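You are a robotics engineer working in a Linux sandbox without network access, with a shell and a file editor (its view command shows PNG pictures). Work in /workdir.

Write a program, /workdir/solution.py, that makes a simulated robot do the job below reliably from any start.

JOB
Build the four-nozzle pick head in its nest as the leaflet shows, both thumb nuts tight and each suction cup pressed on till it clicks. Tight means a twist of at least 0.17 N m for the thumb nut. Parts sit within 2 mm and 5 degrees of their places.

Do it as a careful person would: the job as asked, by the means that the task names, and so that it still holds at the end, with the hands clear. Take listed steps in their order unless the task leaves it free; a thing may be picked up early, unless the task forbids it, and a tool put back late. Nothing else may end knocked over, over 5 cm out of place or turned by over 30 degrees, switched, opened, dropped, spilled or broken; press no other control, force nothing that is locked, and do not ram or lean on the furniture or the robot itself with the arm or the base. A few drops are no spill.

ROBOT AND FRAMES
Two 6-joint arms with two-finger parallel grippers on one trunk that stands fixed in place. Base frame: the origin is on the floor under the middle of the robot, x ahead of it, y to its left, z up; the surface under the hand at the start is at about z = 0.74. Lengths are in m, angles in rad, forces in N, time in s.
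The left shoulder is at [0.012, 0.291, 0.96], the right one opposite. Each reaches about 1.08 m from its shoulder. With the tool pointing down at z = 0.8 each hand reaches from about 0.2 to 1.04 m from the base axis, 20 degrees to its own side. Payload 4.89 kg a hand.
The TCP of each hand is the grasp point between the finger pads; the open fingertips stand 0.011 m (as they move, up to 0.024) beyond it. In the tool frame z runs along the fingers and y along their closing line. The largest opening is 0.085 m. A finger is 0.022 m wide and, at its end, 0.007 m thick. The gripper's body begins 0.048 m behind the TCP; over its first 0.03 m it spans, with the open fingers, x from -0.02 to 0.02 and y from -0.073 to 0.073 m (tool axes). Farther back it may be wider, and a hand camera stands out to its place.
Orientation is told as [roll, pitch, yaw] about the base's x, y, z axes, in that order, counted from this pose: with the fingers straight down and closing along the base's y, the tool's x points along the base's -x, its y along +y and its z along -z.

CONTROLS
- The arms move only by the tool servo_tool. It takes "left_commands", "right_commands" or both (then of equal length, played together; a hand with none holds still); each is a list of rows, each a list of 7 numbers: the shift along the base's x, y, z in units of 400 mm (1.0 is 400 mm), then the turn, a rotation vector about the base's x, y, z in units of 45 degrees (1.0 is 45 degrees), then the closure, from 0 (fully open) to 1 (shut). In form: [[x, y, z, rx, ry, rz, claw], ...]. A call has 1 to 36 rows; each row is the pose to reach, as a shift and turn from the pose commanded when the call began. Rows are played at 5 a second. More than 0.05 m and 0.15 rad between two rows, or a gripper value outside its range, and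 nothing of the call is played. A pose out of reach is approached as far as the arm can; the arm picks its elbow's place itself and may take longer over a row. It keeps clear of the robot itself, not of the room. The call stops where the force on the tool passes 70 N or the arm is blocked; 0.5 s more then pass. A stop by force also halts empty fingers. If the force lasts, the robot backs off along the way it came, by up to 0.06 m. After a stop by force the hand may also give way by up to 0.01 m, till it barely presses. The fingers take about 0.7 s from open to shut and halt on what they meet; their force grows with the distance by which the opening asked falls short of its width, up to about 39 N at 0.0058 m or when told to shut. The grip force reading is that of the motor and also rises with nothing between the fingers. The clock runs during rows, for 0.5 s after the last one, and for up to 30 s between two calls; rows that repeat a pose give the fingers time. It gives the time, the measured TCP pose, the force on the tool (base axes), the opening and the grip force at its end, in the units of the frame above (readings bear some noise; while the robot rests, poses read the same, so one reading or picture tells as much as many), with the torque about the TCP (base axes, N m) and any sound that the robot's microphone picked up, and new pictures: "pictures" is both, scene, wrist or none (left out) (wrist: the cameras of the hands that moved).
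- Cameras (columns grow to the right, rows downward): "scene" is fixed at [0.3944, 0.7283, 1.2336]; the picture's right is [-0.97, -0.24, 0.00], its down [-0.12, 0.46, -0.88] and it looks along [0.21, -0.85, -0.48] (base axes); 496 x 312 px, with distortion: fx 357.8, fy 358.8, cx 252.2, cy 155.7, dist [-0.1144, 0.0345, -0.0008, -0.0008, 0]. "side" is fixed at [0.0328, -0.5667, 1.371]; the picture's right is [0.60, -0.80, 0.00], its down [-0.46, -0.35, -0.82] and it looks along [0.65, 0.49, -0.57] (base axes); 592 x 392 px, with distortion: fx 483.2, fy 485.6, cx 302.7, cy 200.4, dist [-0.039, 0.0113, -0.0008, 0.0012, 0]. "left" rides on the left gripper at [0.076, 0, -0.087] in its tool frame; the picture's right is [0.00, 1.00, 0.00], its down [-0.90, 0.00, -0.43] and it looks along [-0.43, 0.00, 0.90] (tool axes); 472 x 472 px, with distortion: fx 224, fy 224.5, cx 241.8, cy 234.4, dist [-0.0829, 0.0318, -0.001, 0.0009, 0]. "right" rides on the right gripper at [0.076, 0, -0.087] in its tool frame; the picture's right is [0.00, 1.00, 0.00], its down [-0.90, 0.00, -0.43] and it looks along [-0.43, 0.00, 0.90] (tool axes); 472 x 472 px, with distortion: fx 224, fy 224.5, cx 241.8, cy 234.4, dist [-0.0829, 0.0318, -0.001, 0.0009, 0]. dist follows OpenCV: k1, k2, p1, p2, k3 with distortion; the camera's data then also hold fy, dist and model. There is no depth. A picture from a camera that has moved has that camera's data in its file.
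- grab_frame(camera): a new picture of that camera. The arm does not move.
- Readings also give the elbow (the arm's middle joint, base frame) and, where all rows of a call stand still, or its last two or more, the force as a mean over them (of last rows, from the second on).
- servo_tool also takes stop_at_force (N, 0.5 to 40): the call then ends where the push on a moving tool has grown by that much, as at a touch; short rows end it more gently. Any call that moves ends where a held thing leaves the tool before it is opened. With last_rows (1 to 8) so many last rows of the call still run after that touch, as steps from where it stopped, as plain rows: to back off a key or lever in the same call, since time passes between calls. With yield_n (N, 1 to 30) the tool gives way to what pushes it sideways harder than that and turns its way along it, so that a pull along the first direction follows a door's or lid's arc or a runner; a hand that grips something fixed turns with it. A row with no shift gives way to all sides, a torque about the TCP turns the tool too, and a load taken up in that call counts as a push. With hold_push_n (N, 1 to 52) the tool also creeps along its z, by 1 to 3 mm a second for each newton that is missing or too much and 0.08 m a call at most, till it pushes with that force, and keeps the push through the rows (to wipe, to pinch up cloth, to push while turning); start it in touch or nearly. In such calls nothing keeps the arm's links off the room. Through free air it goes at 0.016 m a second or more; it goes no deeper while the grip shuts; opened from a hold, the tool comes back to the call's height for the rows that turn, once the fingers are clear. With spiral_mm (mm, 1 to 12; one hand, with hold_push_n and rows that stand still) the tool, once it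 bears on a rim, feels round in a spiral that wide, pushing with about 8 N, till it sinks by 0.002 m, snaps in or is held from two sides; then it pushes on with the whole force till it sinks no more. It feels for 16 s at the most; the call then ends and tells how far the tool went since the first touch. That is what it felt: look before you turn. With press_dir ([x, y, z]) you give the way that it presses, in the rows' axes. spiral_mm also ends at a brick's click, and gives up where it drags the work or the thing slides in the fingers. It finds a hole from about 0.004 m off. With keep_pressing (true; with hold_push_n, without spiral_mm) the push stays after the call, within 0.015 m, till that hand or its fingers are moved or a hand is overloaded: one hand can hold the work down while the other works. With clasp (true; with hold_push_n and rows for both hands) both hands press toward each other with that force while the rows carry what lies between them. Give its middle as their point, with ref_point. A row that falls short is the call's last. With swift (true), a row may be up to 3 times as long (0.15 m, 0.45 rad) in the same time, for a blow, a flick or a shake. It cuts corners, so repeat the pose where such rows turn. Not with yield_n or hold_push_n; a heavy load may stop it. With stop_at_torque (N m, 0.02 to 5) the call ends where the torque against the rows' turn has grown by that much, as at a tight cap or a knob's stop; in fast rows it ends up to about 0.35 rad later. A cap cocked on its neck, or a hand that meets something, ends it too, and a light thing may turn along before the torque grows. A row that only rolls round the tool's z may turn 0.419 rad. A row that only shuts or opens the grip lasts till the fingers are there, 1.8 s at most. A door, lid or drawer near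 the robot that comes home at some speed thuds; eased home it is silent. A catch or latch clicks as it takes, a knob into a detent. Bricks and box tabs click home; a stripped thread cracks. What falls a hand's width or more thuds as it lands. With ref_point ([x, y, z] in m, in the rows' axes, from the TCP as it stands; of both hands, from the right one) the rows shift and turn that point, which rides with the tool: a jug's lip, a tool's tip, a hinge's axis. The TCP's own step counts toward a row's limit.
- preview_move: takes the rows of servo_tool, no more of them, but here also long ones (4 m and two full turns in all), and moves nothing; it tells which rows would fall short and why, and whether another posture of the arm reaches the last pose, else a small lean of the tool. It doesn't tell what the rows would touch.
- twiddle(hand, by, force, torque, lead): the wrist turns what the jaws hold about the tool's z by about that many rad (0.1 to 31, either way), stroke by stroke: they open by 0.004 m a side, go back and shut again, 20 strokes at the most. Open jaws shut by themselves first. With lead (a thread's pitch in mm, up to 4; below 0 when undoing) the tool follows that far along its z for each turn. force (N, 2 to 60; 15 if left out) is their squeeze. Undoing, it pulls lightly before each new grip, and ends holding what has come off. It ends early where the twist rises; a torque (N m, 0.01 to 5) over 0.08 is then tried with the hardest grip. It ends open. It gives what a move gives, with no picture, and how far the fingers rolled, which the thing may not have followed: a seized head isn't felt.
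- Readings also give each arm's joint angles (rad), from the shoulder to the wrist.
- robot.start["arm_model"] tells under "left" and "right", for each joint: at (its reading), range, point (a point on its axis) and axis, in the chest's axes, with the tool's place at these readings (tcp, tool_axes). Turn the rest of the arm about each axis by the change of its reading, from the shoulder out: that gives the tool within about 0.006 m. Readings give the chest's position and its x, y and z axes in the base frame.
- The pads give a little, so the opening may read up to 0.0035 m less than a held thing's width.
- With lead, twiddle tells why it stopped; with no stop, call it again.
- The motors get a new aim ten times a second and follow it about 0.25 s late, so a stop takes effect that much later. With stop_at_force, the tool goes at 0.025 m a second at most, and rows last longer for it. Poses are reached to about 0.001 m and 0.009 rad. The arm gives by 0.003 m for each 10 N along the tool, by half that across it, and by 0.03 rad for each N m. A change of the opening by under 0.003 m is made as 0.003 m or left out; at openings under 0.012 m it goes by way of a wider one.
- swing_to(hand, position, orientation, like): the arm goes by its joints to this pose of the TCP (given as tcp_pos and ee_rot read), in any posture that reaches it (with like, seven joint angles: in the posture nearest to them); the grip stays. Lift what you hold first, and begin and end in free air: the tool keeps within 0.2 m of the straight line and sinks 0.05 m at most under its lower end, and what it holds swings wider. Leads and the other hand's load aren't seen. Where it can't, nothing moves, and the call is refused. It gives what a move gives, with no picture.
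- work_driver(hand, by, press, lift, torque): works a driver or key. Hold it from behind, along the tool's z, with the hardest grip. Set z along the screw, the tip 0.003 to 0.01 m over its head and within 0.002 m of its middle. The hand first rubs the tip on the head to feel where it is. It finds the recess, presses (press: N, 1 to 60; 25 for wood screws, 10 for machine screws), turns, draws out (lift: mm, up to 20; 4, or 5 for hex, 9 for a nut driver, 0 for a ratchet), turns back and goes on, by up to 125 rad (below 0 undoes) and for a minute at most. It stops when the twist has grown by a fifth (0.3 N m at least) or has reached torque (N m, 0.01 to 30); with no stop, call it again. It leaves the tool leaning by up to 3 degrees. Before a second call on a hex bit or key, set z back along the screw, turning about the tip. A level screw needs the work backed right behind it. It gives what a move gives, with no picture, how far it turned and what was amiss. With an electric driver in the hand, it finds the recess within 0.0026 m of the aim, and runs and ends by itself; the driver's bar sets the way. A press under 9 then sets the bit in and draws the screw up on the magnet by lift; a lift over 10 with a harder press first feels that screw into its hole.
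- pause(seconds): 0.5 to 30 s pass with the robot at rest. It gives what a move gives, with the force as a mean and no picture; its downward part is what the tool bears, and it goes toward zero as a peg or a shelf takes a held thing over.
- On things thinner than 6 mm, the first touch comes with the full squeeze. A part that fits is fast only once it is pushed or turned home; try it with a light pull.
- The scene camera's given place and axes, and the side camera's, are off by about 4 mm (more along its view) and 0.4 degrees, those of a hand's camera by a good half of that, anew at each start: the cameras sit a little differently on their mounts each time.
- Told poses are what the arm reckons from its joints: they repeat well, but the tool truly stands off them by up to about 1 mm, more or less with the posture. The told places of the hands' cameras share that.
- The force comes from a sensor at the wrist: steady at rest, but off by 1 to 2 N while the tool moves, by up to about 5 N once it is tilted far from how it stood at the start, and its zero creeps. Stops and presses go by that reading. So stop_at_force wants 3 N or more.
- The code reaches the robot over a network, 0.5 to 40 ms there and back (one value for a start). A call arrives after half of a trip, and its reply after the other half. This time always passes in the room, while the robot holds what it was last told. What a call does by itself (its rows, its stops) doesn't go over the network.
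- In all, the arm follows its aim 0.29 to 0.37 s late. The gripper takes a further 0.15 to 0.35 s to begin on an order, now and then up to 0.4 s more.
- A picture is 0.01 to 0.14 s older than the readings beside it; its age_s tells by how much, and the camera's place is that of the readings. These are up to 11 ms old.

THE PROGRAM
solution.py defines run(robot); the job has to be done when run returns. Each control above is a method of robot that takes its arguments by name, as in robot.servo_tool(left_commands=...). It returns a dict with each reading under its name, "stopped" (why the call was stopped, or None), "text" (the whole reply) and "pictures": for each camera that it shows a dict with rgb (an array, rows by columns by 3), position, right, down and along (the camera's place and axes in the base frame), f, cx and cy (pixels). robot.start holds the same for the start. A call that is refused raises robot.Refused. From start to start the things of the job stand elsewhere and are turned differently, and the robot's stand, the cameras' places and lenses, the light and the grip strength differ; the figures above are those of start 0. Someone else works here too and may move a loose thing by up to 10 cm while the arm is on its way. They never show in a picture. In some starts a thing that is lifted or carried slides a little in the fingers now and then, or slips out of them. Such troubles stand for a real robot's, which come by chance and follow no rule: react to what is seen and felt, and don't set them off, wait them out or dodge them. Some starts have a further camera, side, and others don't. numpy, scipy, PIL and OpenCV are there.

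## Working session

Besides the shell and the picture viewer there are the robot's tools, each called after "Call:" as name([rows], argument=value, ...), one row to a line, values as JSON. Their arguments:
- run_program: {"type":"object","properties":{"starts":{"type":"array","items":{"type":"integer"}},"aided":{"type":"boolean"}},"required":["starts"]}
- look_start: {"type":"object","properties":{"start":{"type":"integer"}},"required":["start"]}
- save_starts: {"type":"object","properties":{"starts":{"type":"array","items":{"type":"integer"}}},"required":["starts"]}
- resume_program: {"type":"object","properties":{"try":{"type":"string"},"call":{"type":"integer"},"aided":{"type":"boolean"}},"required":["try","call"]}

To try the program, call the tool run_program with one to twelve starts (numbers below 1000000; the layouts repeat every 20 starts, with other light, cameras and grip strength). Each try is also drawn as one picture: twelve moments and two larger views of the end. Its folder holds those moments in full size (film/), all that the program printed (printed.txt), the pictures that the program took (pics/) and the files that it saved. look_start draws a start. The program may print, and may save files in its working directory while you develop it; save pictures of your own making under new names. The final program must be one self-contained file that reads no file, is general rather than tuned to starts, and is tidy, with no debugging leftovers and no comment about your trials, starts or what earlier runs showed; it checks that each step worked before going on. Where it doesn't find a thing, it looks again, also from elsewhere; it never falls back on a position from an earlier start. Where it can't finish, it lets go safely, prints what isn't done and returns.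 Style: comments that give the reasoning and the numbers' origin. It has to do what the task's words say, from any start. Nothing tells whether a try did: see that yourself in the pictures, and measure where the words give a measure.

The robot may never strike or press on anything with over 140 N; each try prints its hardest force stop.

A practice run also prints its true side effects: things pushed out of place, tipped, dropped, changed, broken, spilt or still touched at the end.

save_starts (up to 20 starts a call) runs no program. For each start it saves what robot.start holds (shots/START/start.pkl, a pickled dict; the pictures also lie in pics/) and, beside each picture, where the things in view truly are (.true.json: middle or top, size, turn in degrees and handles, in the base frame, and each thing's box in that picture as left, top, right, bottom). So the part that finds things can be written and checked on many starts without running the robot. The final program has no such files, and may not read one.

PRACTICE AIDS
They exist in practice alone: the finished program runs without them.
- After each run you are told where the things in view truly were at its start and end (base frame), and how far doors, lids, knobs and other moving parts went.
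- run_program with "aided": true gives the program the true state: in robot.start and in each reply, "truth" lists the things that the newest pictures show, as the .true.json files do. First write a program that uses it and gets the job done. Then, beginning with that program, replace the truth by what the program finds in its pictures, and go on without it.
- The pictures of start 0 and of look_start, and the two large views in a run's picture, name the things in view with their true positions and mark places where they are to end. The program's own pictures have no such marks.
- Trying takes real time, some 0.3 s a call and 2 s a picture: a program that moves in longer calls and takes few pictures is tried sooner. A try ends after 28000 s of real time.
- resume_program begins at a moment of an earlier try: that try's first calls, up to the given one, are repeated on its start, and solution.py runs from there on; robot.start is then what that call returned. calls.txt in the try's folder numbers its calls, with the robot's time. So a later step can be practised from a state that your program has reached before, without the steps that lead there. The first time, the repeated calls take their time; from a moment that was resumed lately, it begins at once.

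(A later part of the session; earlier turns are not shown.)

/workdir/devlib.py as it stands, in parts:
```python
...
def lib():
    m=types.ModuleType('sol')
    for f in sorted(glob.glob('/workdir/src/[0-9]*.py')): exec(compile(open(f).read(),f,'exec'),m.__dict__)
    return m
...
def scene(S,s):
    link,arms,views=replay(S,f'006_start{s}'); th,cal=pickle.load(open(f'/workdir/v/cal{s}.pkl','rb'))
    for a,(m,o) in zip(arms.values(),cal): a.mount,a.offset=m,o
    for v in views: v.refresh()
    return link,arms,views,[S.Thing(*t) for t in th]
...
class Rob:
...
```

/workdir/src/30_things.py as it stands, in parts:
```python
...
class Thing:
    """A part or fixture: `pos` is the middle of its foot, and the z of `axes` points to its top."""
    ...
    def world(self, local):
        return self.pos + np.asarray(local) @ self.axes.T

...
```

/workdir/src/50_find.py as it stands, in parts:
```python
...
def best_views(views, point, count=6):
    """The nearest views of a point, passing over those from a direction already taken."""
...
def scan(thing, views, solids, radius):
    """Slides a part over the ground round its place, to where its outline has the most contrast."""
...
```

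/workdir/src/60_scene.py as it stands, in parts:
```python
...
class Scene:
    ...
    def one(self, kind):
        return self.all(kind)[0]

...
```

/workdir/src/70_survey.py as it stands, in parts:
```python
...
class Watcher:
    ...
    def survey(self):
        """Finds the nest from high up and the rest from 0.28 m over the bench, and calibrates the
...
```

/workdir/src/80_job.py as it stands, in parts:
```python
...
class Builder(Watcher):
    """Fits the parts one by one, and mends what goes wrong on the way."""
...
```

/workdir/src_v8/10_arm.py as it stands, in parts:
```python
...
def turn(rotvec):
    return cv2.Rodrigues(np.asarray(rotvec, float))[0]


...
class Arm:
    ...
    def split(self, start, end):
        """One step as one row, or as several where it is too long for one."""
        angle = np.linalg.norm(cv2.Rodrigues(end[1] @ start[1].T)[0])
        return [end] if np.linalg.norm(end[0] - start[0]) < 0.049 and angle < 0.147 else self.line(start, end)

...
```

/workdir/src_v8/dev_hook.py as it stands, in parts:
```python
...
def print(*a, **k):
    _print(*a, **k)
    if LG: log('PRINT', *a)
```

```bash
cd /workdir && cat src/50_find.py
```

```text
# ---------------------------------------------------------------- finding things

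CELL = 0.002


class Mosaic:
    """The colours at a height over the bench, or over the solids on it, blended from the views; those
    from straight above count most."""

    def __init__(self, views, height, low, high, sharp=12, solids=np.zeros((0, 7))):
        x, y = np.meshgrid(np.arange(low[0], high[0], CELL), np.arange(low[1], high[1], CELL), indexing="ij")
        self.points = np.stack([x, y, np.zeros_like(x)], -1)
        self.points[..., 2] = ground(solids, self.points) + height
        total, weight = np.zeros(x.shape + (3,), np.float32), np.zeros(x.shape, np.float32)
        for view in views:
            uv = view.project(self.points)
            share = sample(view.clear, uv) * unit(view.place - self.points)[..., 2] ** sharp
            total += share[..., None] * sample(view.logs, uv)
            weight += share
        self.seen = weight > 0.5 ** sharp
        self.logs = self.seen[..., None] * total / np.maximum(weight, 1e-9)[..., None]

    def best_match(self, image, shape, size, yaws):
        """Where a shape, a function of its own x and y that gives weights, fits an image best:
        score, place and yaw."""
        x, y = np.meshgrid(*[np.arange(-size, size + 1e-4, CELL, np.float32)] * 2, indexing="ij")
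        image, best = image.astype(np.float32), (-np.inf, None, 0.0)
        for yaw in yaws:
            kernel = shape(x * np.cos(yaw) + y * np.sin(yaw), y * np.cos(yaw) - x * np.sin(yaw))
            scores = cv2.filter2D(image, -1, kernel.astype(np.float32), borderType=cv2.BORDER_CONSTANT)
            if scores.max() > best[0]:
                best = (scores.max(), self.points[np.unravel_index(scores.argmax(), scores.shape)], yaw)
        return best[0], np.append(best[1][:2], BENCH), best[2]


def framed(half_length, half_width, frame=0.008):
    """Weights for a rectangle that stands out from a frame round it; a perfect match scores 1."""
    def shape(x, y):
        out = np.maximum(np.abs(x) - half_length, np.abs(y) - half_width)
        inside, border, ring = out < 0, (out < 0) & (out > -frame), (out > 0) & (out < frame)
        return 0.5 * inside / inside.sum() + 0.5 * border / border.sum() - ring / ring.sum()
    return shape


def shades(logs):
    """Soft masks for the colours of the job. In these logs the racks read (0.2, 0.2, -0.2), the bar
    (-0.4, -0.35, 0.45) and the nest (-1, 0.15, -0.1); shadows change the light but not the colour."""
    light, red, blue = np.moveaxis(logs, -1, 0)
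    dark = ramp(-light, 0.3, 0.8) * ramp(red - blue, -0.15, 0.0) * ramp(-red, -0.55, -0.35) * ramp(blue, -0.4, -0.22)
    return {DARK: dark, RUBBER: dark,
            STEEL: ramp(red - blue, -0.25, -0.1) * ramp(-red, -0.55, -0.35) * ramp(blue, -0.45, -0.3),
            PALE: ramp(red - blue, 0.1, 0.26) * ramp(light, -0.6, -0.3) * ramp(blue, -0.5, -0.35),
            BLUE: ramp(blue - red, 0.15, 0.55),
            RED: ramp(red, 0.45, 0.9) * ramp(red + blue, 0.2, 0.5),
            BRASS: ramp(-blue, 0.17, 0.3) * ramp(-red - 0.55 * blue, -0.14, -0.06) * ramp(red, 0.02, 0.08)}


# Half length, half width and height of the face that a flat thing shows from above.
FLAT_LOOKS = {"nest": (0.112, 0.032, 0.010), "rack": (0.084, 0.050, 0.014), "shaft rack": (0.084, 0.050, 0.018),
              "block": (0.087, 0.017, 0.022), "bar": (0.086, 0.013, 0.008)}


def find_flat(kind, views, low, high, known, allowed=None, rise=0.0):
    """The best place for a flat thing within an area, apart from the known things of its colour."""
    tint, (half_length, half_width, height) = TINT[kind], FLAT_LOOKS[kind]
    mosaic = Mosaic(views, height + rise, low, high)
    taken = distance_to(solids_near([t for t in known if TINT[t.kind] == tint], mosaic.points[0, 0], 2.0),
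                        mosaic.points * [1, 1, 0]) < 0.002
    if allowed:
        taken |= ~allowed(mosaic.points)
    score, place, yaw = mosaic.best_match(shades(mosaic.logs)[tint] * ~taken, framed(half_length, half_width),
                                          0.124, np.radians(np.arange(-180, 0, 3)))
    thing = Thing(kind, place, turn(UP * yaw))
    thing.score = score
    return thing


def ground(solids, points, pegs=False):
    """The height of what a part would rest on at these places; only a long one rests on pegs and studs."""
    height = np.full(points.shape[:-1], BENCH)
    for solid in solids[(solids[:, 3] + solids[:, 5] > 0.005) | pegs]:
        height = np.where(distance_to(solid[None], points * [1, 1, 0]) < 0, np.maximum(height, solid[6]), height)
    return height


def on_fixture(thing, fixtures):
    return distance_to(solids_near(fixtures, thing.middle, 0.05), thing.middle * [1, 1, 0]) < 0.01


def resting(kind, middle, level, axis=UP):
    """A round part with its axis along `axis`, its middle over a place and its lowest point on a level."""
    return Thing(kind, middle, along_axis(axis)).over(np.append(middle[:2], level))


def fallen_axes(kind):
    """The ways a part can lie: cups slope from lip to body, and a nut may lean on an edge."""
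    rings = np.vstack(ROUND[kind][2])
    slope = (rings[-1, 1] - rings[0, 1]) / (rings[-1, 0] - rings[0, 0]) * ("cup" in kind)
    if kind == "nut":
        return [unit(heading(a) + UP * rise) for a in np.arange(10) * np.pi / 5 for rise in (0.2, 0.7, 1.8)] + [-UP]
    if kind == "shaft":
        return []                           # see laid_shaft
    if kind in ("bush", "sleeve"):
        return [heading(a) for a in np.arange(10) * np.pi / 10]
    return [unit(heading(a) + UP * slope) for a in np.arange(20) * np.pi / 10] + [-UP]


def dropped(thing, along, solids):
    """A long part where it lies, at the slope along its length that brings its weight lowest. A shaft's
    weight is over its collar, so on even ground it lies level."""
    weight = thing.world(UP * (COLLAR + 0.002)) if thing.round else thing.middle
    points, slopes = np.vstack(thing.hulls()) - weight, np.linspace(-0.5, 0.5, 41)
    needs = ground(solids, weight + points, not thing.round) - points[:, 2] - slopes[:, None] * (points @ along)
    best = needs.max(1).argmin()
    rotation = turn(cross(along, UP) * np.arctan(slopes[best]))
    landed = np.append(weight[:2], needs[best].max())
    return Thing(thing.kind, landed + rotation @ (thing.pos - weight), rotation @ thing.axes)


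def laid_shaft(middle, course, solids):
    return dropped(resting("shaft", middle, BENCH, heading(course)), heading(course), solids)


def ways_of(thing):
    """Upright parts can only slide; one that has fallen may rest on an edge, so it is free."""
    if not thing.round:
        return FLAT
    if abs(thing.axis[2]) > 0.999:
        return SLIDE
    return np.vstack([SLIDE, RISE, np.hstack([np.zeros((2, 3)), 0.2 * thing.axes.T[:2]])])


def best_views(views, point, count=6):
    """The nearest views of a point, passing over those from a direction already taken."""
    chosen = []
    for view in sorted((v for v in views if v.sees(point)), key=lambda v: np.linalg.norm(v.place - point)):
        if all(unit(view.place - point) @ unit(v.place - point) < 0.985 for v in chosen):
            chosen.append(view)
    return chosen[:count]


def scan(thing, views, solids, radius):
    """Slides a part over the ground round its place, to where its outline has the most contrast."""
    steps = np.arange(-radius, radius + 1e-4, 0.0015)
    shifts = np.stack([*np.meshgrid(steps, steps), np.zeros((len(steps),) * 2)], -1).reshape(-1, 3)
    if thing.kind != "shaft" or thing.upright:
        shifts[:, 2] = ground(solids, thing.foothold() + shifts) - thing.foothold()[2]
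    total, count = np.zeros(len(shifts)), 1
    for view in views:
        points, normals, tints = visible_outline(thing, view, solids)
        uv = view.project(points) + (view.project(thing.middle + shifts) - view.project(thing.middle))[:, None]
        probe = normals * max(1.2, 0.001 * view.scale(thing.middle))
        fall = contrast(sample(view.logs, uv - probe) - sample(view.logs, uv + probe), tints)
        total, count = total + np.tanh(fall / 0.5).sum(1), count + len(points)
    thing.pos += shifts[total.argmax()]
    thing.score = total.max() / count
    return thing


def rate(thing, views, solids):
    """How well the pictures bear a thing out: the share of its outline that lies on an edge. A round
    part also has to stand out from what is round it there, and to have its colour."""
    votes, colours = [np.zeros(0)], [np.zeros(1)]
    for view in views:
        points, normals, tints = visible_outline(thing, view, solids)
        if len(points):
            miss, found = find_edges(view, points, normals, tints, 2)
            scale = view.scale(thing.middle)
            slack = 0.5 + 0.0003 * scale            # edge noise plus the arm's own error
            votes.append(found * np.exp(-0.5 * (miss / slack) ** 2))
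            if thing.round:
                tint, uv = TINT[thing.kind], view.project(points)
                inner, outer = (sample(view.logs, uv + normals * by * scale) for by in (-0.002, 0.0025))
                votes[-1] *= np.where(tints.any(1), ramp(contrast(inner - outer, tints), 0.05, 0.27), 1)
                colours.append(shades(inner)[tint][(tints == tint).all(1) | (tint == STEEL)])
            if thing.kind == "shaft" and thing.lying:
                # Any straight edge would do for one of its sides, so both have to show.
                votes[-1] *= 1 - np.sum((votes[-1] @ normals / (votes[-1].sum() + 1e-6)) ** 2)
    votes = np.concatenate(votes)
    return votes.sum() / max(len(votes), 20) * (ramp(np.concatenate(colours).mean(), 0.15, 0.5) if thing.round else 1)


def slide_along(thing, views, solids):
    """Few edges tell a flat thing's place lengthwise, so a fit can come to rest short of it."""
    trials = [refine(thing.copy(by * thing.axes[:, 0]), views, solids, FLAT) for by in np.arange(-0.02, 0.021, 0.004)]
    best = max(trials, key=lambda trial: rate(trial, views, solids))
    thing.pos, thing.axes = best.pos, best.axes


def judge(thing, views, solids):
    """Rates a round part that was fitted freely, and so may have sunk into what it should rest on."""
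    corners = np.vstack(thing.hulls())
    sunk = max(-distance_to(solids, corners).min(), BENCH - corners[:, 2].min())
    thing.score = rate(thing, views, solids) * ramp(-sunk, -0.0045, -0.003)
    return thing


def identify(kinds, place, views, fixtures, radius=0.009, first=None):
    """The best guess at which of these kinds rests near a place, and how. Most stand upright."""
    views, solids = best_views(views, place), solids_near(fixtures, place, 0.1)
    best = Thing(kinds[0], place)
    for fallen in (False, True):
        guesses = [scan(resting(kind, place, ground(solids, place), axis), views[:4 if fallen else 6], solids, radius)
                   for kind in kinds for axis in (fallen_axes(kind) if fallen else [UP])]
        blank = all(t.score < 0.04 for t in guesses)
        if first and fallen != first.upright:
            guesses.append(first)
        for thing in sorted(guesses, key=lambda t: -t.score)[:4]:
            if thing.score > 0.05:
                refine(thing, views, solids, ways_of(thing), (4, 3, 2, 2, 1.5) if fallen else (3, 2, 1.5))
                if fallen and not thing.lying:
                    thing = resting(thing.kind, thing.middle, ground(solids, thing.middle), UP * np.sign(thing.axis[2]))
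                    refine(thing, views, solids, SLIDE)
                best = max(best, judge(thing, views, solids), key=lambda t: t.score)
        if best.score > SURE + 0.1 or blank:
            break
    return best


def light_on_wall(part, view, radius, heights):
    """The light along nine lines that run up the side which a round part turns to a camera."""
    front, around = unit(part.local(view.place) * [1, 1, 0]), np.linspace(-0.8, 0.8, 9)[:, None, None]
    points = part.world(radius * (np.cos(around) * front + np.sin(around) * cross(UP, front)) + UP * heights[:, None])
    return view.sees(points).all() * sample(view.logs[..., 0], view.project(points))


def spring_shows(shaft, views):
    """How plainly close views show the coils above a shaft's collar, from 0 to 1. They are 2.15 mm
    apart; single edges, which would also ripple at that pitch, do so more at a longer one."""
    heights = np.arange(0.0325, 0.0435, 0.0003)
    window = np.hanning(len(heights) + 2)[1:-1]
    window /= window.sum()
    light = np.vstack([light_on_wall(shaft, view, 0.0045, heights) for view in views] or [0 * heights])
    waves = window * (light - (light @ window)[:, None])
    fine, coarse = (2 * np.abs(waves @ np.exp(2j * np.pi * heights / pitch)).mean() for pitch in (0.00215, 0.0034))
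    return ramp(fine - 0.35 * coarse, 0, 0.008)


def juts_out(shaft, views):
    """How plainly something stands out 3 to 10 mm beyond a shaft's foot, as its tip would if it lay
    the other way round its collar."""
    line, total = shaft.world(np.arange(-0.010, -0.0029, 0.001)[:, None] * UP), 0.0
    for view in views:
        side = 0.007 * unit(cross(shaft.axis, view.place - shaft.middle))
        on, left, right = (sample(view.logs, view.project(line + k * side)) * [0.7, 1.5, 1.5] for k in (0, 1, -1))
        total += np.tanh(np.sqrt(np.maximum(np.sum((on - left) * (on - right), 1), 0)) / 0.3).mean()
    return total / max(len(views), 1)


def identify_shaft(place, course, views, fixtures):
    """The best fit of a fallen shaft near a place and along a course, either way round. Its glints pull
    a free fit astray, so it is also fitted as the ground would hold it."""
    views, solids = best_views(views, place), solids_near(fixtures, place, 0.1)
    spots = [place + turn(UP * course) @ [x, y, 0] for x in np.arange(-0.018, 0.019, 0.006) for y in (-0.006, 0, 0.006)]
    shafts = []
    for half in (0, np.pi):
        guesses = [scan(laid_shaft(spot, course + half, solids), views[:4], solids, 0.003) for spot in spots]
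        for shaft in sorted(guesses, key=lambda t: -t.score)[:3]:
            for reaches in ((3, 3), (2, 1.5)):
                shaft = refine(laid_shaft(shaft.middle, shaft.course, solids), views, solids, FLAT, reaches)
            shafts += [shaft, refine(shaft.copy(), views, solids, ways_of(shaft), (3, 2, 1.5))]
    # The pictures give its slope to about 3 degrees; even ground gives it better.
    return max(shafts, key=lambda t: judge(t, views, solids).score + 0.06 * t.level
               + 0.25 * spring_shows(t, views) - 0.15 * juts_out(t, views))


def streaks(mosaic, free):
    """Place, course and strength of the grey streaks, as long as a shaft, that stand out on both sides."""
    grey = shades(mosaic.logs)[STEEL] * ramp(mosaic.logs[..., 0], -0.85, -0.55) * free
    x, y = np.meshgrid(*[np.arange(-0.046, 0.0461, CELL)] * 2, indexing="ij")
    courses, scores = np.arange(20) * np.pi / 20, []
    for course in courses:
        sides = [ndimage.shift(mosaic.logs, heading(course + np.pi / 2) * by / CELL, order=1) for by in (0.008, -0.008)]
        ridge = np.min([contrast(mosaic.logs - side, steel_against(side)) for side in sides], 0)
        along, across = np.abs(x * np.cos(course) + y * np.sin(course)), np.abs(y * np.cos(course) - x * np.sin(course))
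        line, beyond = (across < 0.002) & (along < 0.032), (across < 0.002) & (along > 0.036) & (along < 0.046)
        scores.append(cv2.filter2D(ramp(ridge, 0.05, 0.4) * grey, -1, line / line.sum() - 0.4 * beyond / beyond.sum()))
    best = np.max(scores, 0) + 1e-6 * mosaic.points[..., 0]         # no two alike
    peaks = (best == ndimage.maximum_filter(best, 9)) & (best > 0.35)
    rows = zip(mosaic.points[peaks], courses[np.argmax(scores, 0)[peaks]], best[peaks])
    return sorted(rows, key=lambda row: -row[2])[:14]


def blobs_of(tint, mosaic, free, fixtures):
    """The places where a colour makes a small blob, the plainest first."""
    image = shades(mosaic.logs)[tint]
    for thing in fixtures:
        # On a fixture of its own colour a part only shows as a darker spot.
        on = distance_to(thing.solids(), mosaic.points * [1, 1, 0])
        if (thing.kind, tint) in (("nest", DARK), ("bar", BLUE)) and (on < -0.003).any():
            light = mosaic.logs[..., 0]
            image = np.where(on < 0.002, image * ramp(np.median(light[on < -0.003]) - light, 0.05, 0.4), image)
        elif thing.kind == "block" and tint not in (RED, BRASS, BLUE):
            image = image * (on > 0.001)
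    # What a 30 mm square of the colour explains is no small part.
    image = ndimage.gaussian_filter(image * free, 2.2)
    blobs = image - np.maximum(ndimage.grey_opening(image, 15), 0.5 * ndimage.gaussian_filter(image, 7))
    peaks = (blobs == ndimage.maximum_filter(blobs, 7)) & (blobs > 0.06)
    return mosaic.points[peaks][np.argsort(-blobs[peaks])[:24]]


def busy_places(mosaic, free):
    """Places 18 mm apart on all that isn't plain, from the middle of the area outward."""
    detail = np.linalg.norm(mosaic.logs - ndimage.gaussian_filter(mosaic.logs, (3, 3, 0)), axis=-1) * free
    places = mosaic.points[4::9, 4::9][ndimage.uniform_filter(detail, 9)[4::9, 4::9] > 0.025]
    return places[np.argsort(np.linalg.norm(places - mosaic.points.mean((0, 1)), axis=1))[:400]]


def find_parts(wanted, views, low, high, scene, sought=None):
    """Up to wanted[kind] loose parts of each kind in an area, and the runners-up. Colour blobs give the
    candidates, and their outlines in the pictures decide. The kind that is sought is also tried
    wherever else something shows, as a part can hide on its own colour."""
    known, fixtures = [t for t in scene.things if t.round], scene.fixtures()
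    mosaic = Mosaic(views, 0.014, low, high, 6, solids_near([t for t in fixtures if t.fitted], np.zeros(3), 2.0))

    def beside(things):
        apart = distance_to(solids_near(things, mosaic.points[0, 0], 2.0), mosaic.points * [1, 1, 0]) > 0.001
        return apart & mosaic.seen & scene.open_bench(mosaic.points)

    free, found = beside(known), []
    trials = [([kind for kind in kinds if wanted[kind]], blobs_of(TINT[kinds[0]], mosaic, free, fixtures))
              for kinds in (["sleeve"], ["bush"], ["blue cup"], ["nut", "black cup"])]
    lines = streaks(mosaic, beside([t for t in known if t not in fixtures])) if wanted["shaft"] else ()
    for place, course, strength in lines:
        shaft = identify_shaft(place, course, views, fixtures)
        # The fixtures' edges make streaks too; on the plain bench little else does.
        shaft.score *= (0.5 + 0.6 * strength) * (1.0 if on_fixture(shaft, fixtures) else 1.7)
        if shaft.score > (SURE if scene.is_refuted(shaft) else 0.27):
            found.append(shaft)
    if wanted.get(sought):
        trials.append(([sought], busy_places(mosaic, free)))
    for kinds, places in trials:
        for place in places:
            sure = [t for t in found if t.score > SURE]
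            short = any(sum(t.kind == kind for t in sure) < wanted[kind] for kind in kinds)
            if short and all(np.linalg.norm((t.middle - place)[:2]) > 0.012 for t in sure):
                thing = identify(kinds, place, views, fixtures)
                # From above, much else looks a little like a standing shaft.
                enough = SURE + 0.1 if scene.is_refuted(thing) else 0.48 if thing.kind == "shaft" else 0.3
                if thing.score > enough and all(np.linalg.norm(thing.middle - t.middle) > 0.012 for t in known + sure):
                    found.append(thing)
    parts, hunches = [], []
    for thing in sorted(found, key=lambda t: -t.score):
        if all(np.linalg.norm(thing.middle - t.middle) > 0.012 for t in parts):
            (parts if sum(t.kind == thing.kind for t in parts) < wanted[thing.kind] else hunches).append(thing)
    return parts, hunches


def settle(kind, views, low, high, scene):
    """Finds a flat thing in an area: level on the bench or, as the block or the bar may have fallen,
    on top of something, askew or on its side."""
    best = Thing(kind, np.zeros(3))
    for rise in (0.0, 0.02, 0.06)[:3 if kind in WIDTH else 1]:
        guess = find_flat(kind, views, low, high, scene.things, scene.open_bench, rise)
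        near, solids = best_views(views, guess.middle, 8), solids_near(scene.things, guess.middle, 0.15)
        trials = [(guess.copy(), FLAT, 0.0)]
        for roll in np.radians([0, 25, -25, 55, -55, 90, -90]) if kind in WIDTH else ():
            rolled = Thing(kind, guess.pos, guess.axes @ turn([roll, 0.0, 0.0])).over(guess.pos + UP * rise)
            trials += [(thing, FREE, 0.08) for thing in (dropped(rolled, guess.axes[:, 0], solids), rolled)]
        for thing, ways, handicap in trials:
            refine(thing, near, solids, ways, (8, 6, 4, 3, 2, 1.5))
            thing.score = rate(thing, near, solids) - handicap
            best = max(best, thing, key=lambda t: t.score)
            if best.score > 0.72:
                return best
    return best


def groove_on_top(bush, views):
    """Whether the end taken as a bush's top is the one with the groove, whose edges show as dark or
    bright lines 19 and 21 mm up."""
    heights = np.linspace(0, HEIGHT["bush"], 105)
    light = np.array([light_on_wall(bush, view, 0.008, heights).mean(0) for view in views])
    lines, groove = light - ndimage.gaussian_filter1d(light, 2), np.abs(heights - 0.020) < 0.002
    return lines[:, groove].std(1).sum() >= lines[:, groove[::-1]].std(1).sum()


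def find_leaflet(views, nest, right, left):
    """The middle of a leaflet's lower edge and its yaw: 0.424 m of white with the bench before it,
    behind the nest and between two limits beside it. What the views don't reach counts neither way."""
    def shape(x, y):
        board, before = (np.abs(x) < 0.212) & (y > 0) & (y < 0.02), (np.abs(x) < 0.222) & (y > -0.01) & (y < 0.02)
        return board / board.sum() - (before & ~board) / (before & ~board).sum()
    mosaic = Mosaic(views, 0.003, nest.pos[:2] + [0.06, right], nest.pos[:2] + [0.36, left])
    white = (shades(mosaic.logs)[PALE] - 0.3) * mosaic.seen
    _, place, yaw = mosaic.best_match(white, shape, 0.224, np.radians(np.arange(-110, -69, 2)))
    return Thing("leaflet", place, turn(UP * yaw))
```

```bash
cd /workdir && cat t15.py; cat src/dev_hook.py main_dev.py build.sh final.py; ls runs | wc -l; ls runs/*/log.pkl | wc -l; df -h /workdir | tail -1; grep -n "RACK_HOLES" -B3 -A3 src/30_things.py
```

```text
# replays a run's log through the present code as far as the survey; reports memory and what it finds
from devlib import *
import sys,time,resource
S=lib(); S.log=lambda *a:None
for run in sys.argv[1:]:
    t=time.process_time(); job=S.Builder(Rob(run)); job.survey(); n=job.scene.one('nest')
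    print(run,'%.0fs %dMB'%(time.process_time()-t,resource.getrusage(0).ru_maxrss/1024),(n.pos[:2]*1000).round(1),len(job.scene.things),' '.join('%s%s%.2f'%(t.kind[:3],'~'*int(not t.upright),t.score) for t in job.scene.things if t.score<.7 or not t.round))


# ---- development only
import pickle, time, os, sys, glob
class Logged:
    def __init__(s, robot):
        global LG; LG = s
        s._r = robot; s.start = robot.start; s.Refused = robot.Refused; s.n = 0
        s.f = open('log.pkl', 'wb'); pickle.dump(('start', {}, robot.start), s.f)
    def __getattr__(s, name):
        def f(**kw):
            o = getattr(s._r, name)(**kw); s.n += 1
            pickle.dump((name, kw, o), s.f); s.f.flush()
            return o
        return f
def show(a, tag=''):
    o = a.link.reply
    print('%-8s #%d' % (tag, a.link.robot.n), 'p', (a.pos * 1000).round(1), 'F', a.force.round(1), 'T', a.read('wrist_torque').round(2), 'gap %.1f' % (a.gap * 1000), a.read('gripper_force'), o['stopped'] or '', o.get('sound') or '')
def keep(job):
    d = dict(arms=[{k: v for k, v in a.__dict__.items() if k != 'link'} for a in job.arms], area=job.area,
             things=[dict(t.__dict__, views=[]) for t in job.scene.things], leaflet=[l.__dict__ for l in job.scene.leaflets], strange=job.scene.strange)
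    pickle.dump(d, open('state_%d.pkl' % job.link.robot.n, 'wb')); return job.link.robot.n
def restore(job, run, n):
    d = pickle.load(open('/workdir/runs/%s/state_%d.pkl' % (run, n), 'rb'))
    for a, x in zip(job.arms, d['arms']): a.__dict__.update(x)
    def mk(x):
        t = Thing(x['kind'], x['pos']); t.racked = x['kind'] == 'shaft' and x['axes'][2, 2] > .96 and not x['fitted']; t.__dict__.update(x); return t
    job.area = d['area']; job.scene.things = [mk(x) for x in d['things']]; job.scene.leaflets = [mk(l) for l in d['leaflet']] if isinstance(d['leaflet'], list) else [mk(d['leaflet']), Thing('leaflet', job.scene.one('nest').pos + [.19, -.72, 0], turn(UP * -np.pi / 2))]; job.scene.strange = d['strange']
    job.link.robot.n = n
np.set_printoptions(suppress=True, linewidth=170, precision=4)

LG = None
def log(*a):
    def f(x):
        if isinstance(x, np.ndarray): return '[' + ' '.join('%.3f' % v if np.abs(x).max() < 1.05 and False else '%.4g' % round(v, 3) for v in x) + ']'
        if isinstance(x, (float, np.floating)): return '%.3g' % x
        return str(x).replace('\n', ' / ').replace("; the commanded pose now lies on the row's line, as far along as the tool got", '').replace('the force on the tool changed by as much as was asked', 'touch')[:260]
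    with open('dev.txt', 'a') as o: o.write('#%d %.0fs ' % (LG.n if LG else 0, time.process_time()) + ' '.join(map(f, a)) + '\n')
_print = print
def print(*a, **k):
    _print(*a, **k)
    if LG: log('PRINT', *a)
def sabotage(chances, seed):
    rng = np.random.default_rng(seed); count = {}; real = Builder.go
    def go(job, arm, pose, load=None):
        if load is not None and rng.random() < chances.get(load.kind, 0) and count.get(load.kind, 0) < chances.get('max', 2):
            count[load.kind] = count.get(load.kind, 0) + 1
            job.park(job.arms[arm is job.arms[0]])
            poses = job.scene.route(arm, pose, load); k = rng.integers(2, len(poses) + 1)
            if rng.random() < 0.6: k = min(k, rng.integers(2, 9))
            arm.play(poses[:k]); arm.set_gap(arm.gap + 0.014); arm.stay(3)
            log('SABOTAGE', load.kind, k, len(poses), arm.pos)
            arm.set_gap(0.0)
            if arm.gap > 0.004: log('still held', arm.gap)
            raise Setback('sabotage')
        return real(job, arm, pose, load)
    Builder.go = go
def slides(chances, seed):
    rng = np.random.default_rng(seed); count = {}; real = Builder.pick
    def pick(job, move):
        kind = move.load.kind
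        if rng.random() < chances.get(kind, 0) and count.get(kind, 0) < chances.get('max', 2):
            count[kind] = count.get(kind, 0) + 1
            pos, axes = move.grip; th = np.radians(rng.uniform(2, chances.get('lean', 6))) * rng.choice([-1, 1]); s = rng.uniform(.001, .006) * (0.3 if kind == 'bar' else 1)
            P = UP * (tip_reach(move.width) - .005); new = axes @ turn([0, th, 0.])
            move.grip = (pos + axes @ P - new @ P + UP * s, new)
            log('SLIDE', kind, np.degrees(th), s * 1000)
        return real(job, move)
    Builder.pick = pick
_fit, _run = Builder.fit, run
def fit(job, *step):
    log('==== STEP', [s[:2] for s in STEPS].index(step[:2]), step[0], keep(job))
    if step[0] == 'block': log('stock', *['%s %.2f' % (t.kind[:3], t.score) for t in job.scene.things])
    return _fit(job, *step)
Builder.fit = fit
def run(robot):
    start = int(re.findall(r'start(\d+)', os.getcwd())[0])
    if 1000 <= start < 2000: sabotage({'block': .5, 'bar': .5, 'shaft': .3, 'nut': .3, 'blue cup': .3, 'black cup': .3, 'bush': .15, 'sleeve': .3, 'max': 1}, start)
    if 2000 <= start < 3000: slides({'block': .8, 'bar': .8, 'shaft': .6, 'nut': .6, 'blue cup': .6, 'black cup': .6, 'bush': .4, 'sleeve': .6, 'max': 2}, start)
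    if 3000 <= start < 4000:
        slides({'shaft': .6, 'max': 3, 'lean': 10}, start); sabotage({'shaft': .2, 'max': 1}, start + 1); del STEPS[9:]
    _run(Logged(robot))
    log('cpu %.0f' % time.process_time())
#!/bin/bash
# build.sh [exp file]: dev build
cd /workdir; cat src/[0-9]*.py src/dev_hook.py $1 > solution.py; python3 -m py_compile solution.py
import glob,re
s=''.join(open(f).read() for f in sorted(glob.glob('/workdir/src/[0-9]*.py')))
s=''.join(l for l in s.splitlines(True) if not re.match(r'\s*log\(',l))
s=re.sub(r'\n{4,}','\n\n\n',s).rstrip()+'\n'
open('/workdir/solution.py','w').write(s); compile(s,'solution.py','exec')
print(len(s.splitlines()),'lines; longest',max(map(len,s.splitlines())))
129
118
/dev/vda        252G   12G   71G  14% /
11-
12-PITCHES = np.array([-39.0, -13.0, 13.0, 39.0]) / 1000       # nozzle places 1 to 4 along the block
13-STUDS = np.array([-76.0, 76.0]) / 1000
14:RACK_HOLES = np.array([[x, 25.9, 4.0] for x in (-63, -21, 21, 63)]) / 1000
15-COLLAR = 0.027                                              # its middle, from a shaft's foot
16-
17-# Round parts: tint, bore radius at the foot and at the top, convex pieces as (height, radius) rings.
```

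```bash
cd /workdir && cat src/30_things.py src/40_fit.py
```

```text
# ---------------------------------------------------------------- the things and their shapes
# All sizes were measured by fitting outlines to calibrated pictures. Tables are in mm.

# Weights on (light, red, blue) that are higher on a thing than on what lies round it.
BRIGHT, DARK, PALE = (1.0, 0.0, 0.0), (-1.0, 0.0, 0.0), (0.6, 1.5, -1.5)
RED, BRASS, BLUE = (0.0, 0.9, 0.0), (0.0, 0.2, -1.5), (-0.25, -0.9, 0.9)
RUBBER = (-0.45, 1.8, -1.8)     # dark, and a little warmer than the nest's black
STEEL = (0.8, 1.5, -1.5)        # brighter than the nest and warmer than the bench

PITCHES = np.array([-39.0, -13.0, 13.0, 39.0]) / 1000       # nozzle places 1 to 4 along the block
STUDS = np.array([-76.0, 76.0]) / 1000
RACK_HOLES = np.array([[x, 25.9, 4.0] for x in (-63, -21, 21, 63)]) / 1000
COLLAR = 0.027                                              # its middle, from a shaft's foot

# Round parts: tint, bore radius at the foot and at the top, convex pieces as (height, radius) rings.
ROUND = {
    "bush": (BRASS, (4.0, 4.0), [[(0.2, 7.8), (25.8, 7.8)]]),
    "sleeve": (RED, (3.3, 3.3), [[(0.2, 6.9), (33.8, 6.9)]]),
    "nut": (DARK, (3.0, 3.0), [[(0.2, 7.0), (4.0, 7.0)], [(4.2, 12.1), (14.0, 12.1)]]),
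    "black cup": (RUBBER, (0.0, 0.0), [[(0.2, 6.3), (12.0, 6.3)], [(11.5, 6.0), (13.5, 7.6), (21.0, 9.9)]]),
    "blue cup": (BLUE, (0.0, 0.0), [[(0.2, 6.0), (10.0, 6.0), (11.5, 5.2)], [(10.0, 5.2), (15.5, 5.2)],
                                    [(15.0, 5.1), (20.0, 7.8), (21.0, 7.8)]]),
    "shaft": (STEEL, (0.0, 0.0), [[(0.2, 4.0), (8.0, 4.0), (16.0, 4.0), (24.0, 4.0)], [(22.0, 7.4), (32.0, 7.4)],
                                 [(30.0, 4.5), (43.0, 4.5), (57.5, 4.0), (65.8, 3.2)]]),
}
HEIGHT = {"bush": 0.026, "sleeve": 0.034, "nut": 0.014, "black cup": 0.021, "blue cup": 0.021, "shaft": 0.066,
          "block": 0.024, "bar": 0.008}
WIDTH = {"block": 0.034, "bar": 0.026}
TINT = {"nest": DARK, "rack": PALE, "shaft rack": PALE, "block": PALE, "bar": BLUE,
        **{kind: row[0] for kind, row in ROUND.items()}}
SURE = 0.6          # pictures rate a part 0.6 to 0.95 where it is, and other shapes below 0.5
RING = np.array([heading(a) for a in np.arange(32) * np.pi / 16])


def rectangle(x0, x1, y0, y1, z, skip, tint, side=0):
    """Edge points about 7 mm apart, as rows: place, outward direction, tint, side. `side` says
    where the camera has to be for the edge to stand out: 1 inside, -1 outside, 0 anywhere."""
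    corners = np.array([[x0, y0, z], [x1, y0, z], [x1, y1, z], [x0, y1, z]], float)
    rows = []
    for a, b in zip(corners, np.roll(corners, -1, 0)):
        length, along = np.linalg.norm(b - a), unit(b - a)
        for s in np.linspace(skip, length - skip, int(length / 7) + 2):
            rows.append([*(a + s * along) / 1000, *cross(along, UP), *tint, side])
    return rows


def circles(xs, y, z, radius, tint):
    return [[*np.array([x, y / 1000, z / 1000]) + out * radius / 1000, *out, *tint, 0] for x in xs for out in RING[::2]]


# Flat things: x along, z up from the foot. The nest's origin is the middle of its pocket, and its
# yellow label lies toward -y. A leaflet's origin is the middle of its lower edge.
EDGES = {kind: np.array(rows) for kind, rows in {
    "nest": rectangle(-112, 112, -34, 30, 9.3, 8, DARK, 1) + rectangle(-86.3, 86.3, -17.5, 17.5, 16, 3, DARK, -1)
    + rectangle(-30.2, 30.2, -33.1, -25.8, 10.6, 1.5, BRASS),
    "block": rectangle(-86, 86, -17, 17, 24, 3, BRIGHT) + circles(PITCHES, 0, 24, 7.9, DARK),
    "bar": rectangle(-86, 86, -13, 13, 8, 5, BLUE, 1) + circles(PITCHES, 0, 8, 4.3, DARK)
    + circles(STUDS, 0, 8, 3.3, DARK),
    "rack": rectangle(-84, 84, -50, 50, 10, 8, PALE, 1),
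    "shaft rack": rectangle(-84, 84, -50, 50, 18, 8, PALE, 1),
}.items()}

# Upright solids: middle x, y, half lengths, corner radius, top.
SOLIDS = {kind: np.array(rows, float) / 1000 for kind, rows in {
    "nest": [(0, -2, 108, 28, 4, 10), (0, 21.5, 94, 4, 0, 16), (0, -21.5, 94, 4, 0, 16), (90, 0, 4, 25, 0, 16),
             (-90, 0, 4, 25, 0, 16)] + [(x, y, 0, 0, 3.5, 13) for x in (-103, 103) for y in (-25, 21)],
    "block": [(0, 0, 86, 17, 0, 24), (0, 0, 93, 5, 0, 17), (-76, 0, 0, 0, 3, 74), (76, 0, 0, 0, 3, 74)],
    "bar": [(0, 0, 83, 10, 3, 8)],
    "rack": [(0, 0, 79, 45, 5, 10)] + [(x, y, 0, 0, 2.5, 15) for x in (-63, -21, 21, 63) for y in (-26, 26)],
    "shaft rack": [(0, 0, 79, 45, 5, 18)] + [(x, -26, 0, 0, 3.8, 23) for x in (-63, -21, 21, 63)],
}.items()}


def distance_to(solids, points):
    """Distance from each point to the nearest solid, below zero inside. A solid is a row
    (x, y, yaw, half length, half width, corner radius, top) and reaches down to the bench."""
    if not len(solids):
        return np.full(points.shape[:-1], 1.0)
    if len(solids) > 1 and points.size * len(solids) > 3e5:     # one by one, to save memory
        return functools.reduce(np.minimum, (distance_to(solid[None], points) for solid in solids))
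    x, y, yaw, half_length, half_width, radius, top = solids.T
    dx, dy = points[..., 0, None] - x, points[..., 1, None] - y
    a = np.abs(dx * np.cos(yaw) + dy * np.sin(yaw)) - half_length
    b = np.abs(dy * np.cos(yaw) - dx * np.sin(yaw)) - half_width
    beside = np.hypot(np.maximum(a, 0), np.maximum(b, 0)) + np.minimum(np.maximum(a, b), 0) - radius
    above = points[..., 2, None] - top
    return np.min(np.hypot(np.maximum(beside, 0), np.maximum(above, 0)) + np.minimum(np.maximum(beside, above), 0), -1)


def solids_near(things, point, radius):
    solids = np.vstack([np.zeros((0, 7))] + [thing.solids() for thing in things])
    reach = radius + np.hypot(solids[:, 3], solids[:, 4]) + solids[:, 5]
    return solids[np.hypot(*(solids[:, :2] - point[:2]).T) < reach]


def along_axis(axis):
    return turn(swing_onto(UP, axis)) if axis[2] > -0.999 else np.diag([1.0, -1.0, -1.0])


class Thing:
    """A part or fixture: `pos` is the middle of its foot, and the z of `axes` points to its top."""

    def __init__(self, kind, pos, axes=np.eye(3), fitted=False, racked=False):
        self.kind, self.pos, self.axes = kind, np.array(pos, float), np.array(axes, float)
        self.round = kind in ROUND
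        self.fitted = fitted                # built into the pick head
        self.racked = racked                # a shaft in a hole of its rack
        self.score = 0.0                    # how well the pictures bore it out
        self.views = []                     # close views of it where it now is

    yaw = property(lambda self: np.arctan2(self.axes[1, 0], self.axes[0, 0]))
    axis = property(lambda self: self.axes[:, 2])
    course = property(lambda self: np.arctan2(self.axis[1], self.axis[0]))      # where its top points, if it lies
    middle = property(lambda self: self.pos + self.axis * HEIGHT.get(self.kind, 0.02) / 2)
    standing = property(lambda self: self.axis[2] > 0.999)      # squarely enough to be fitted from there
    upright = property(lambda self: self.axis[2] > 0.96)
    lying = property(lambda self: abs(self.axis[2]) < 0.96)
    on_side = property(lambda self: not self.round and abs(self.axes[2, 1]) > abs(self.axes[2, 2]))
    level = property(lambda self: abs(self.axis[2]) < 1e-4)

    @property
    def in_doubt(self):
        """Whether a small part needs a closer look before it is taken."""
        return self.round and not (self.views or self.racked) and (self.score < SURE or not self.upright)

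    def copy(self, shift=0.0):
        twin = Thing(self.kind, self.pos + shift, self.axes, self.fitted, self.racked)
        twin.score = self.score
        return twin

    def flipped(self):
        """The part the other way round."""
        twin = self.copy(self.axis * HEIGHT[self.kind])
        twin.axes = self.axes * [1, -1, -1]
        return twin

    def over(self, place):
        """The part with its middle over a place and its lowest point as high as that."""
        return self.copy(place - np.append(self.middle[:2], self.foothold()[2]))

    def world(self, local):
        return self.pos + np.asarray(local) @ self.axes.T

    def local(self, points):
        return (points - self.pos) @ self.axes

    def hulls(self, slimmer=0.0):
        """Points that span a part's convex pieces; the block's studs come after its body."""
        if self.round:
            return [self.world(np.vstack([h / 1000 * UP + (r / 1000 - slimmer) * RING for h, r in piece]))
                    for piece in ROUND[self.kind][2]]
        half, top = WIDTH[self.kind] / 2, HEIGHT[self.kind]
        body = [[x, y, z] for x in np.linspace(-0.086, 0.086, 27) for y in (-half, 0, half) for z in (0, top)]
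        studs = [np.vstack([[x, 0, h] + 0.0024 * RING[::4] for h in (0.022, 0.074)]) for x in STUDS]
        return [self.world(piece) for piece in [body] + studs * (self.kind == "block")]

    def corners(self):
        """Points on a part's surface, to keep it clear of others."""
        return np.vstack(self.hulls())[::4 if self.round else 1]

    def foothold(self):
        """The middle of where a part touches the ground."""
        corners = np.vstack(self.hulls())
        return corners[corners[:, 2] < corners[:, 2].min() + 0.0004].mean(0) - UP * 0.0002 * self.round

    def solids(self):
        if self.round and not self.lying:
            return np.array([[*hull.mean(0)[:2], 0, 0, 0, np.hypot(*self.local(hull).T[:2]).max(), hull[:, 2].max()]
                             for hull in self.hulls()])
        if not self.round and self.axis[2] > 0.9999:
            return np.array([[*self.world([x, y, 0])[:2], self.yaw, a, b, r, self.pos[2] + top]
                             for x, y, a, b, r, top in SOLIDS[self.kind]])
        yaw = self.course if self.round else self.yaw
        bounds = [(hull.min(0), hull.max(0)) for hull in (hull @ turn(UP * yaw) for hull in self.hulls())]
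        return np.array([[*(turn(UP * yaw) @ (low + high))[:2] / 2, yaw, *(high - low)[:2] / 2, 0, high[2]]
                         for low, high in bounds])

    def silhouette(self, view, slimmer):
        """Points on the rim of a part as a view shows it, and their outward normals in the picture."""
        pieces = []
        for corners in self.hulls(slimmer):
            uv = view.project(corners)
            order = cv2.convexHull(uv.astype(np.float32), returnPoints=False)[:, 0]
            order = np.append(order, order[0])
            steps = np.diff(uv[order], axis=0)
            normals = unit(steps[:, ::-1] * [1, -1])
            run = np.append(0, np.cumsum(np.hypot(*steps.T)))
            at = np.interp(np.linspace(0, run[-1], 40, endpoint=False), run, np.arange(len(run)))
            i, rest = at.astype(int), at[:, None] % 1
            pieces.append((corners[order[i]] * (1 - rest) + corners[order[i + 1]] * rest, normals[i],
                           uv[order[:-1]], normals))
        points, normals = [], []
        for piece in pieces:
            uv, keep = view.project(piece[0]), np.ones(40, bool)
            for other in pieces:
                if other is not piece:
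                    keep &= np.max(np.sum((uv[:, None] - other[2]) * other[3], -1), 1) > -0.1
            points.append(piece[0][keep])
            normals.append(piece[1][keep])
        return np.vstack(points), np.vstack(normals)

    def outline(self, view):
        """The edges that a view should show: points, their outward normals in the picture, tints."""
        facing, tint = unit(view.place - self.middle) @ self.axis, TINT[self.kind]
        if self.round:
            bore = ROUND[self.kind][1][int(facing > 0)]
            depth = HEIGHT[self.kind] * 1000 - 0.5 if facing > 0 else 0.5
            rows = np.array(circles([0.0], 0, depth, bore, DARK))[:None if bore and abs(facing) > 0.55 else 0]
        elif self.upright:
            rows = EDGES[self.kind]
        else:
            rows = EDGES[self.kind][(EDGES[self.kind][:, 6:9] == DARK).all(1) & (facing > 0.55)]
        points, out = self.world(rows[:, :3]), rows[:, 3:6] @ self.axes.T
        keep = rows[:, 9] * np.sum((view.place - points) * out, 1) <= 0
        edges = [(points[keep], view.normals(points[keep], out[keep], self.axis), rows[keep, 6:9])]
        if self.round or not self.upright:
            # At its rim steel mirrors what is behind it, so it looks slimmer than it is.
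            points, normals = self.silhouette(view, 0.0009 * (tint == STEEL and self.lying))
            edges.append((points, normals, np.tile(tint, (len(points), 1))))
        return tuple(np.vstack(column) for column in zip(*edges))


# ---------------------------------------------------------------- fitting outlines to pictures

def visible_outline(thing, view, others):
    """The outline less what the hand, the picture's border or the solids `others` hide."""
    points, normals, tints = thing.outline(view)
    keep = view.sees(points)
    if len(others) and keep.any():
        ways = unit(view.place - points)
        length = np.clip((others[:, 6].max() - points[:, 2].min()) / max(ways[:, 2].min(), 0.1), 0.003, 0.12)
        rays = points[:, None] + ways[:, None] * np.arange(0.002, length, 0.004)[:, None]
        keep &= distance_to(others, rays).min(1) > -0.0005
    if thing.kind == "shaft" and not thing.lying:
        tints = tints * 0.0                 # it mirrors what it stands on and glints, so a step of either sign counts
    elif thing.kind == "shaft":
        tints = steel_against(sample(view.logs, view.project(points) + normals * 0.004 * view.scale(thing.middle)))
    return points[keep], normals[keep], tints[keep]


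def steel_against(logs):
    """The tint of steel before a ground of these colours. The racks and the block outshine it; where
    they are in shade, or before brass, a step of either sign counts."""
    light, warm = logs[..., :1], logs[..., 1:2] - logs[..., 2:] > 0.15
    return np.where(warm & (light > -0.55), np.multiply(DARK, light > 0), STEEL)


def contrast(step, tints):
    """How much a step in the colour logs looks like going from the thing to its surroundings."""
    return np.where(tints.any(-1), np.sum(step * tints, -1), np.linalg.norm(step * [0.7, 1.5, 1.5], axis=-1))


def find_edges(view, points, normals, tints, reach):
    """Looks `reach` pixels either way along each normal for the sharpest step in colour that has
    the right sign. Returns how far out it lies and whether there is one."""
    steps = np.arange(-np.ceil(2 * reach) - 2.5, np.ceil(2 * reach) + 3) / 2
    lines = view.project(points)[:, None] + steps[:, None] * normals[:, None]
    lines = lines + np.array([-0.8, 0, 0.8])[:, None, None, None] * (normals[:, ::-1] * [1, -1])[:, None]
    rgb, logs = sample(view.rgb, lines).mean(0), sample(view.logs, lines).mean(0)
    slope = np.linalg.norm(rgb[:, 3:] - rgb[:, :-3], axis=2)
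    fall = contrast(logs[:, :-3] - logs[:, 3:], tints[:, None])
    places = (steps[3:] + steps[:-3]) / 2
    peak = (slope[:, 1:-1] >= slope[:, :-2]) & (slope[:, 1:-1] >= slope[:, 2:]) & (fall[:, 1:-1] > 0.05)
    merit = peak * np.sqrt(np.abs(slope * fall))[:, 1:-1] / (1 + (places[1:-1] / (reach + 1)) ** 2)
    k, i = np.arange(len(points)), merit.argmax(1) + 1
    a, b, c = slope[k, i - 1], slope[k, i], slope[k, i + 1]
    return places[i] + 0.25 * (a - c) / np.minimum(a - 2 * b + c, -1e-6), merit.max(1) > 0


def measure(thing, view, others, reach):
    """For the edges found: points, pixels per metre of their shift along x, y and z, and misses in
    pixels."""
    points, normals, tints = visible_outline(thing, view, others)
    if not len(points):
        return points, points, np.zeros(0)
    miss, found = find_edges(view, points, normals, tints, reach)
    moved = view.project(points[:, None] + np.vstack([np.zeros(3), np.eye(3)]) * 1e-4)
    gain = np.sum((moved[:, 1:] - moved[:, :1]) * normals[:, None], 2) / 1e-4
    return points[found], gain[found], miss[found]


def solve(rows, misses, spread, start, scale):
    """Least squares with Cauchy weights; `spread` and `start` are each unknown's prior width and
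    its present distance from the prior's middle."""
    step = np.zeros(len(spread))
    for _ in range(6):
        weighted = rows / (1 + ((misses - rows @ step) / scale) ** 2)[:, None]
        step = np.linalg.solve(weighted.T @ rows + np.diag(spread ** -2.0), weighted.T @ misses - start / spread ** 2)
    return step


def nudge(thing, step):
    """Shifts a thing by step[:3] and turns it about its middle by step[3:]."""
    middle, rotation = thing.middle, turn(step[3:])
    thing.pos = middle + step[:3] + rotation @ (thing.pos - middle)
    thing.axes = rotation @ thing.axes


FLAT = np.eye(6)[[0, 1, 5]] * [[0.01], [0.01], [0.2]]       # the ways a thing may move, and how far
SLIDE = FLAT[:2]
RISE = np.eye(6)[[2]] * 0.005
FREE = np.eye(6) * [0.01, 0.01, 0.01, 0.2, 0.2, 0.2]


def refine(thing, views, others, ways, reaches=(3, 2, 1.5)):
    """Moves a thing along `ways` till its outline lies on the edges in the pictures."""
    for reach in reaches if views else ():
        found = [measure(thing, view, others, reach) for view in views]
        points, gain, miss = (np.concatenate([f[i] for f in found]) for i in range(3))
        if len(miss) < 8:
            break
        rows = np.hstack([gain, np.cross(points - thing.middle, gain)]) @ ways.T
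        nudge(thing, solve(rows, miss, np.ones(len(ways)), 0, 0.3 + reach / 5) @ ways)
    return thing


def calibrate(arms, things, views, reaches):
    """Fits the flat things, both camera mounts and both arms' offsets together. The priors are the
    errors that the robot's description gives: 0.25 degrees and 2.5 mm a mount, 1 mm an arm."""
    spread = np.concatenate([np.repeat([0.004, 0.0025, 0.0005], 3)] * 2 + [np.ones(3 * len(things))])
    for reach in reaches:
        rows, misses = [], []
        for k, thing in enumerate(things):
            others = solids_near([t for t in things if t is not thing], thing.pos, 0.15)
            for view in views:
                if np.linalg.norm(view.place - thing.pos) < 0.42:
                    points, gain, miss = measure(thing, view, others, reach)
                    row, a = np.zeros((len(miss), len(spread))), 9 * arms.index(view.arm)
                    row[:, a:a + 9] = -np.hstack([np.cross(points - view.place, gain) @ view.axes,
                                                  gain @ view.tool_axes, gain])
                    row[:, 18 + 3 * k:21 + 3 * k] = np.hstack([gain, np.cross(points - thing.middle, gain)]) @ FLAT.T
                    rows.append(row)
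                    misses.append(miss)
        start = np.concatenate([np.append(arm.mount, arm.offset) for arm in arms] + [np.zeros(3 * len(things))])
        # The edges of one picture share its pose error, so the priors count threefold against them.
        step = solve(np.vstack(rows), np.concatenate(misses), spread / 3, start, 0.3 + reach / 5)
        for i, arm in enumerate(arms):
            arm.mount, arm.offset = arm.mount + step[9 * i:9 * i + 6], arm.offset + step[9 * i + 6:9 * i + 9]
        for k, thing in enumerate(things):
            nudge(thing, step[18 + 3 * k:21 + 3 * k] @ FLAT)
        for view in views:
            view.refresh()
```

```bash
cd /workdir && cat > t62.py <<'E'
from devlib import *
import sys,time
S=lib(); S.log=lambda *a:None
class Stop(Exception): pass
real=S.find_flat
def shafts_in(rack,views):
    holes=rack.world(S.RACK_HOLES)
    return sum(S.scan(S.Thing("shaft",h),S.best_views(views,h,4),np.zeros((0,7)),0.0045).score for h in holes)/4
runs=[r.split('/')[-2] for r in sorted(glob.glob('runs/02[2-9]*/log.pkl'))][int(sys.argv[1])::2]
for run in runs:
    got=[]
    def ff(kind,views,*a,**k):
        got.append(views); return real(kind,views,*a,**k)
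    S.find_flat=ff
    try: job=S.Builder(Rob(run))
    except Exception as e: continue
    def eh(): raise Stop
    job.empty_holes=eh
    try: job.survey()
    except Stop: pass
    except Exception as e: print(run,'skip',repr(e)[:40]); continue
    views=got[-1]; out=[]
    for r in (job.scene.one('shaft rack'),job.scene.one('rack')):
        for half in (0,np.pi):
            out.append(shafts_in(S.Thing('shaft rack',r.pos,S.turn(S.UP*half)@r.axes),views))
    print(run,np.round(out,2),'%.2f'%(out[0]-max(out[1:])),flush=True)
E
(timeout 560 python3 t62.py 0 > v/t62a.txt 2>&1 & timeout 560 python3 t62.py 1 > v/t62b.txt 2>&1; wait); cat v/t62a.txt v/t62b.txt
```

```text
022_start3001 [0.24 0.07 0.14 0.08] 0.10
022_start3010 [0.21 0.07 0.12 0.07] 0.09
022_start3016 [0.22 0.06 0.08 0.06] 0.14
023_start1104 [0.29 0.08 0.07 0.06] 0.21
023_start2010 [0.24 0.07 0.11 0.06] 0.13
023_start2016 [0.3  0.09 0.1  0.07] 0.20
023_start3013 [0.22 0.06 0.08 0.06] 0.13
024_start1126 [0.27 0.09 0.09 0.17] 0.11
024_start2023 [0.26 0.09 0.08 0.14] 0.13
024_start3022 [0.27 0.07 0.07 0.06] 0.20
024_start3034 [0.25 0.08 0.08 0.06] 0.17
025_start2023 skip AssertionError(('servo_tool', 'grab_fram
027_start1143 [0.22 0.09 0.07 0.14] 0.08
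027_start2023 [0.26 0.09 0.08 0.14] 0.12
027_start2046 [0.25 0.08 0.1  0.15] 0.10
027_start2055 [0.25 0.08 0.09 0.17] 0.08
028_start4001 [0.25 0.08 0.14 0.07] 0.12
028_start4008 [0.24 0.07 0.11 0.1 ] 0.13
028_start4021 [0.26 0.08 0.11 0.06] 0.15
028_start4038 [0.26 0.08 0.11 0.16] 0.10
029_start4028 [0.29 0.07 0.08 0.08] 0.21
022_start3005 [0.26 0.07 0.1  0.17] 0.09
022_start3012 [0.25 0.08 0.07 0.06] 0.17
022_start3019 [0.22 0.07 0.11 0.05] 0.12
023_start1109 [0.27 0.07 0.1  0.06] 0.18
023_start2013 [0.25 0.08 0.09 0.06] 0.16
023_start3007 [0.25 0.09 0.07 0.06] 0.16
023_start3016 [0.22 0.06 0.08 0.06] 0.14
024_start2016 [0.29 0.09 0.1  0.07] 0.19
024_start3007 [0.25 0.08 0.07 0.06] 0.16
024_start3029 [0.29 0.08 0.08 0.06] 0.21
024_start3038 [0.24 0.08 0.1  0.17] 0.07
026_start2023 skip AssertionError(('servo_tool', 'grab_fram
027_start1148 [0.25 0.07 0.08 0.08] 0.18
027_start2040 [0.22 0.07 0.07 0.09] 0.13
027_start2051 [0.26 0.08 0.07 0.09] 0.17
027_start2059 [0.27 0.08 0.09 0.05] 0.18
028_start4006 [0.22 0.09 0.09 0.16] 0.06
028_start4018 [0.25 0.08 0.11 0.17] 0.09
028_start4026 [0.29 0.09 0.09 0.16] 0.13
028_start4046 [0.23 0.09 0.11 0.16] 0.08
029_start4066 [0.24 0.08 0.1  0.17] 0.07
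```

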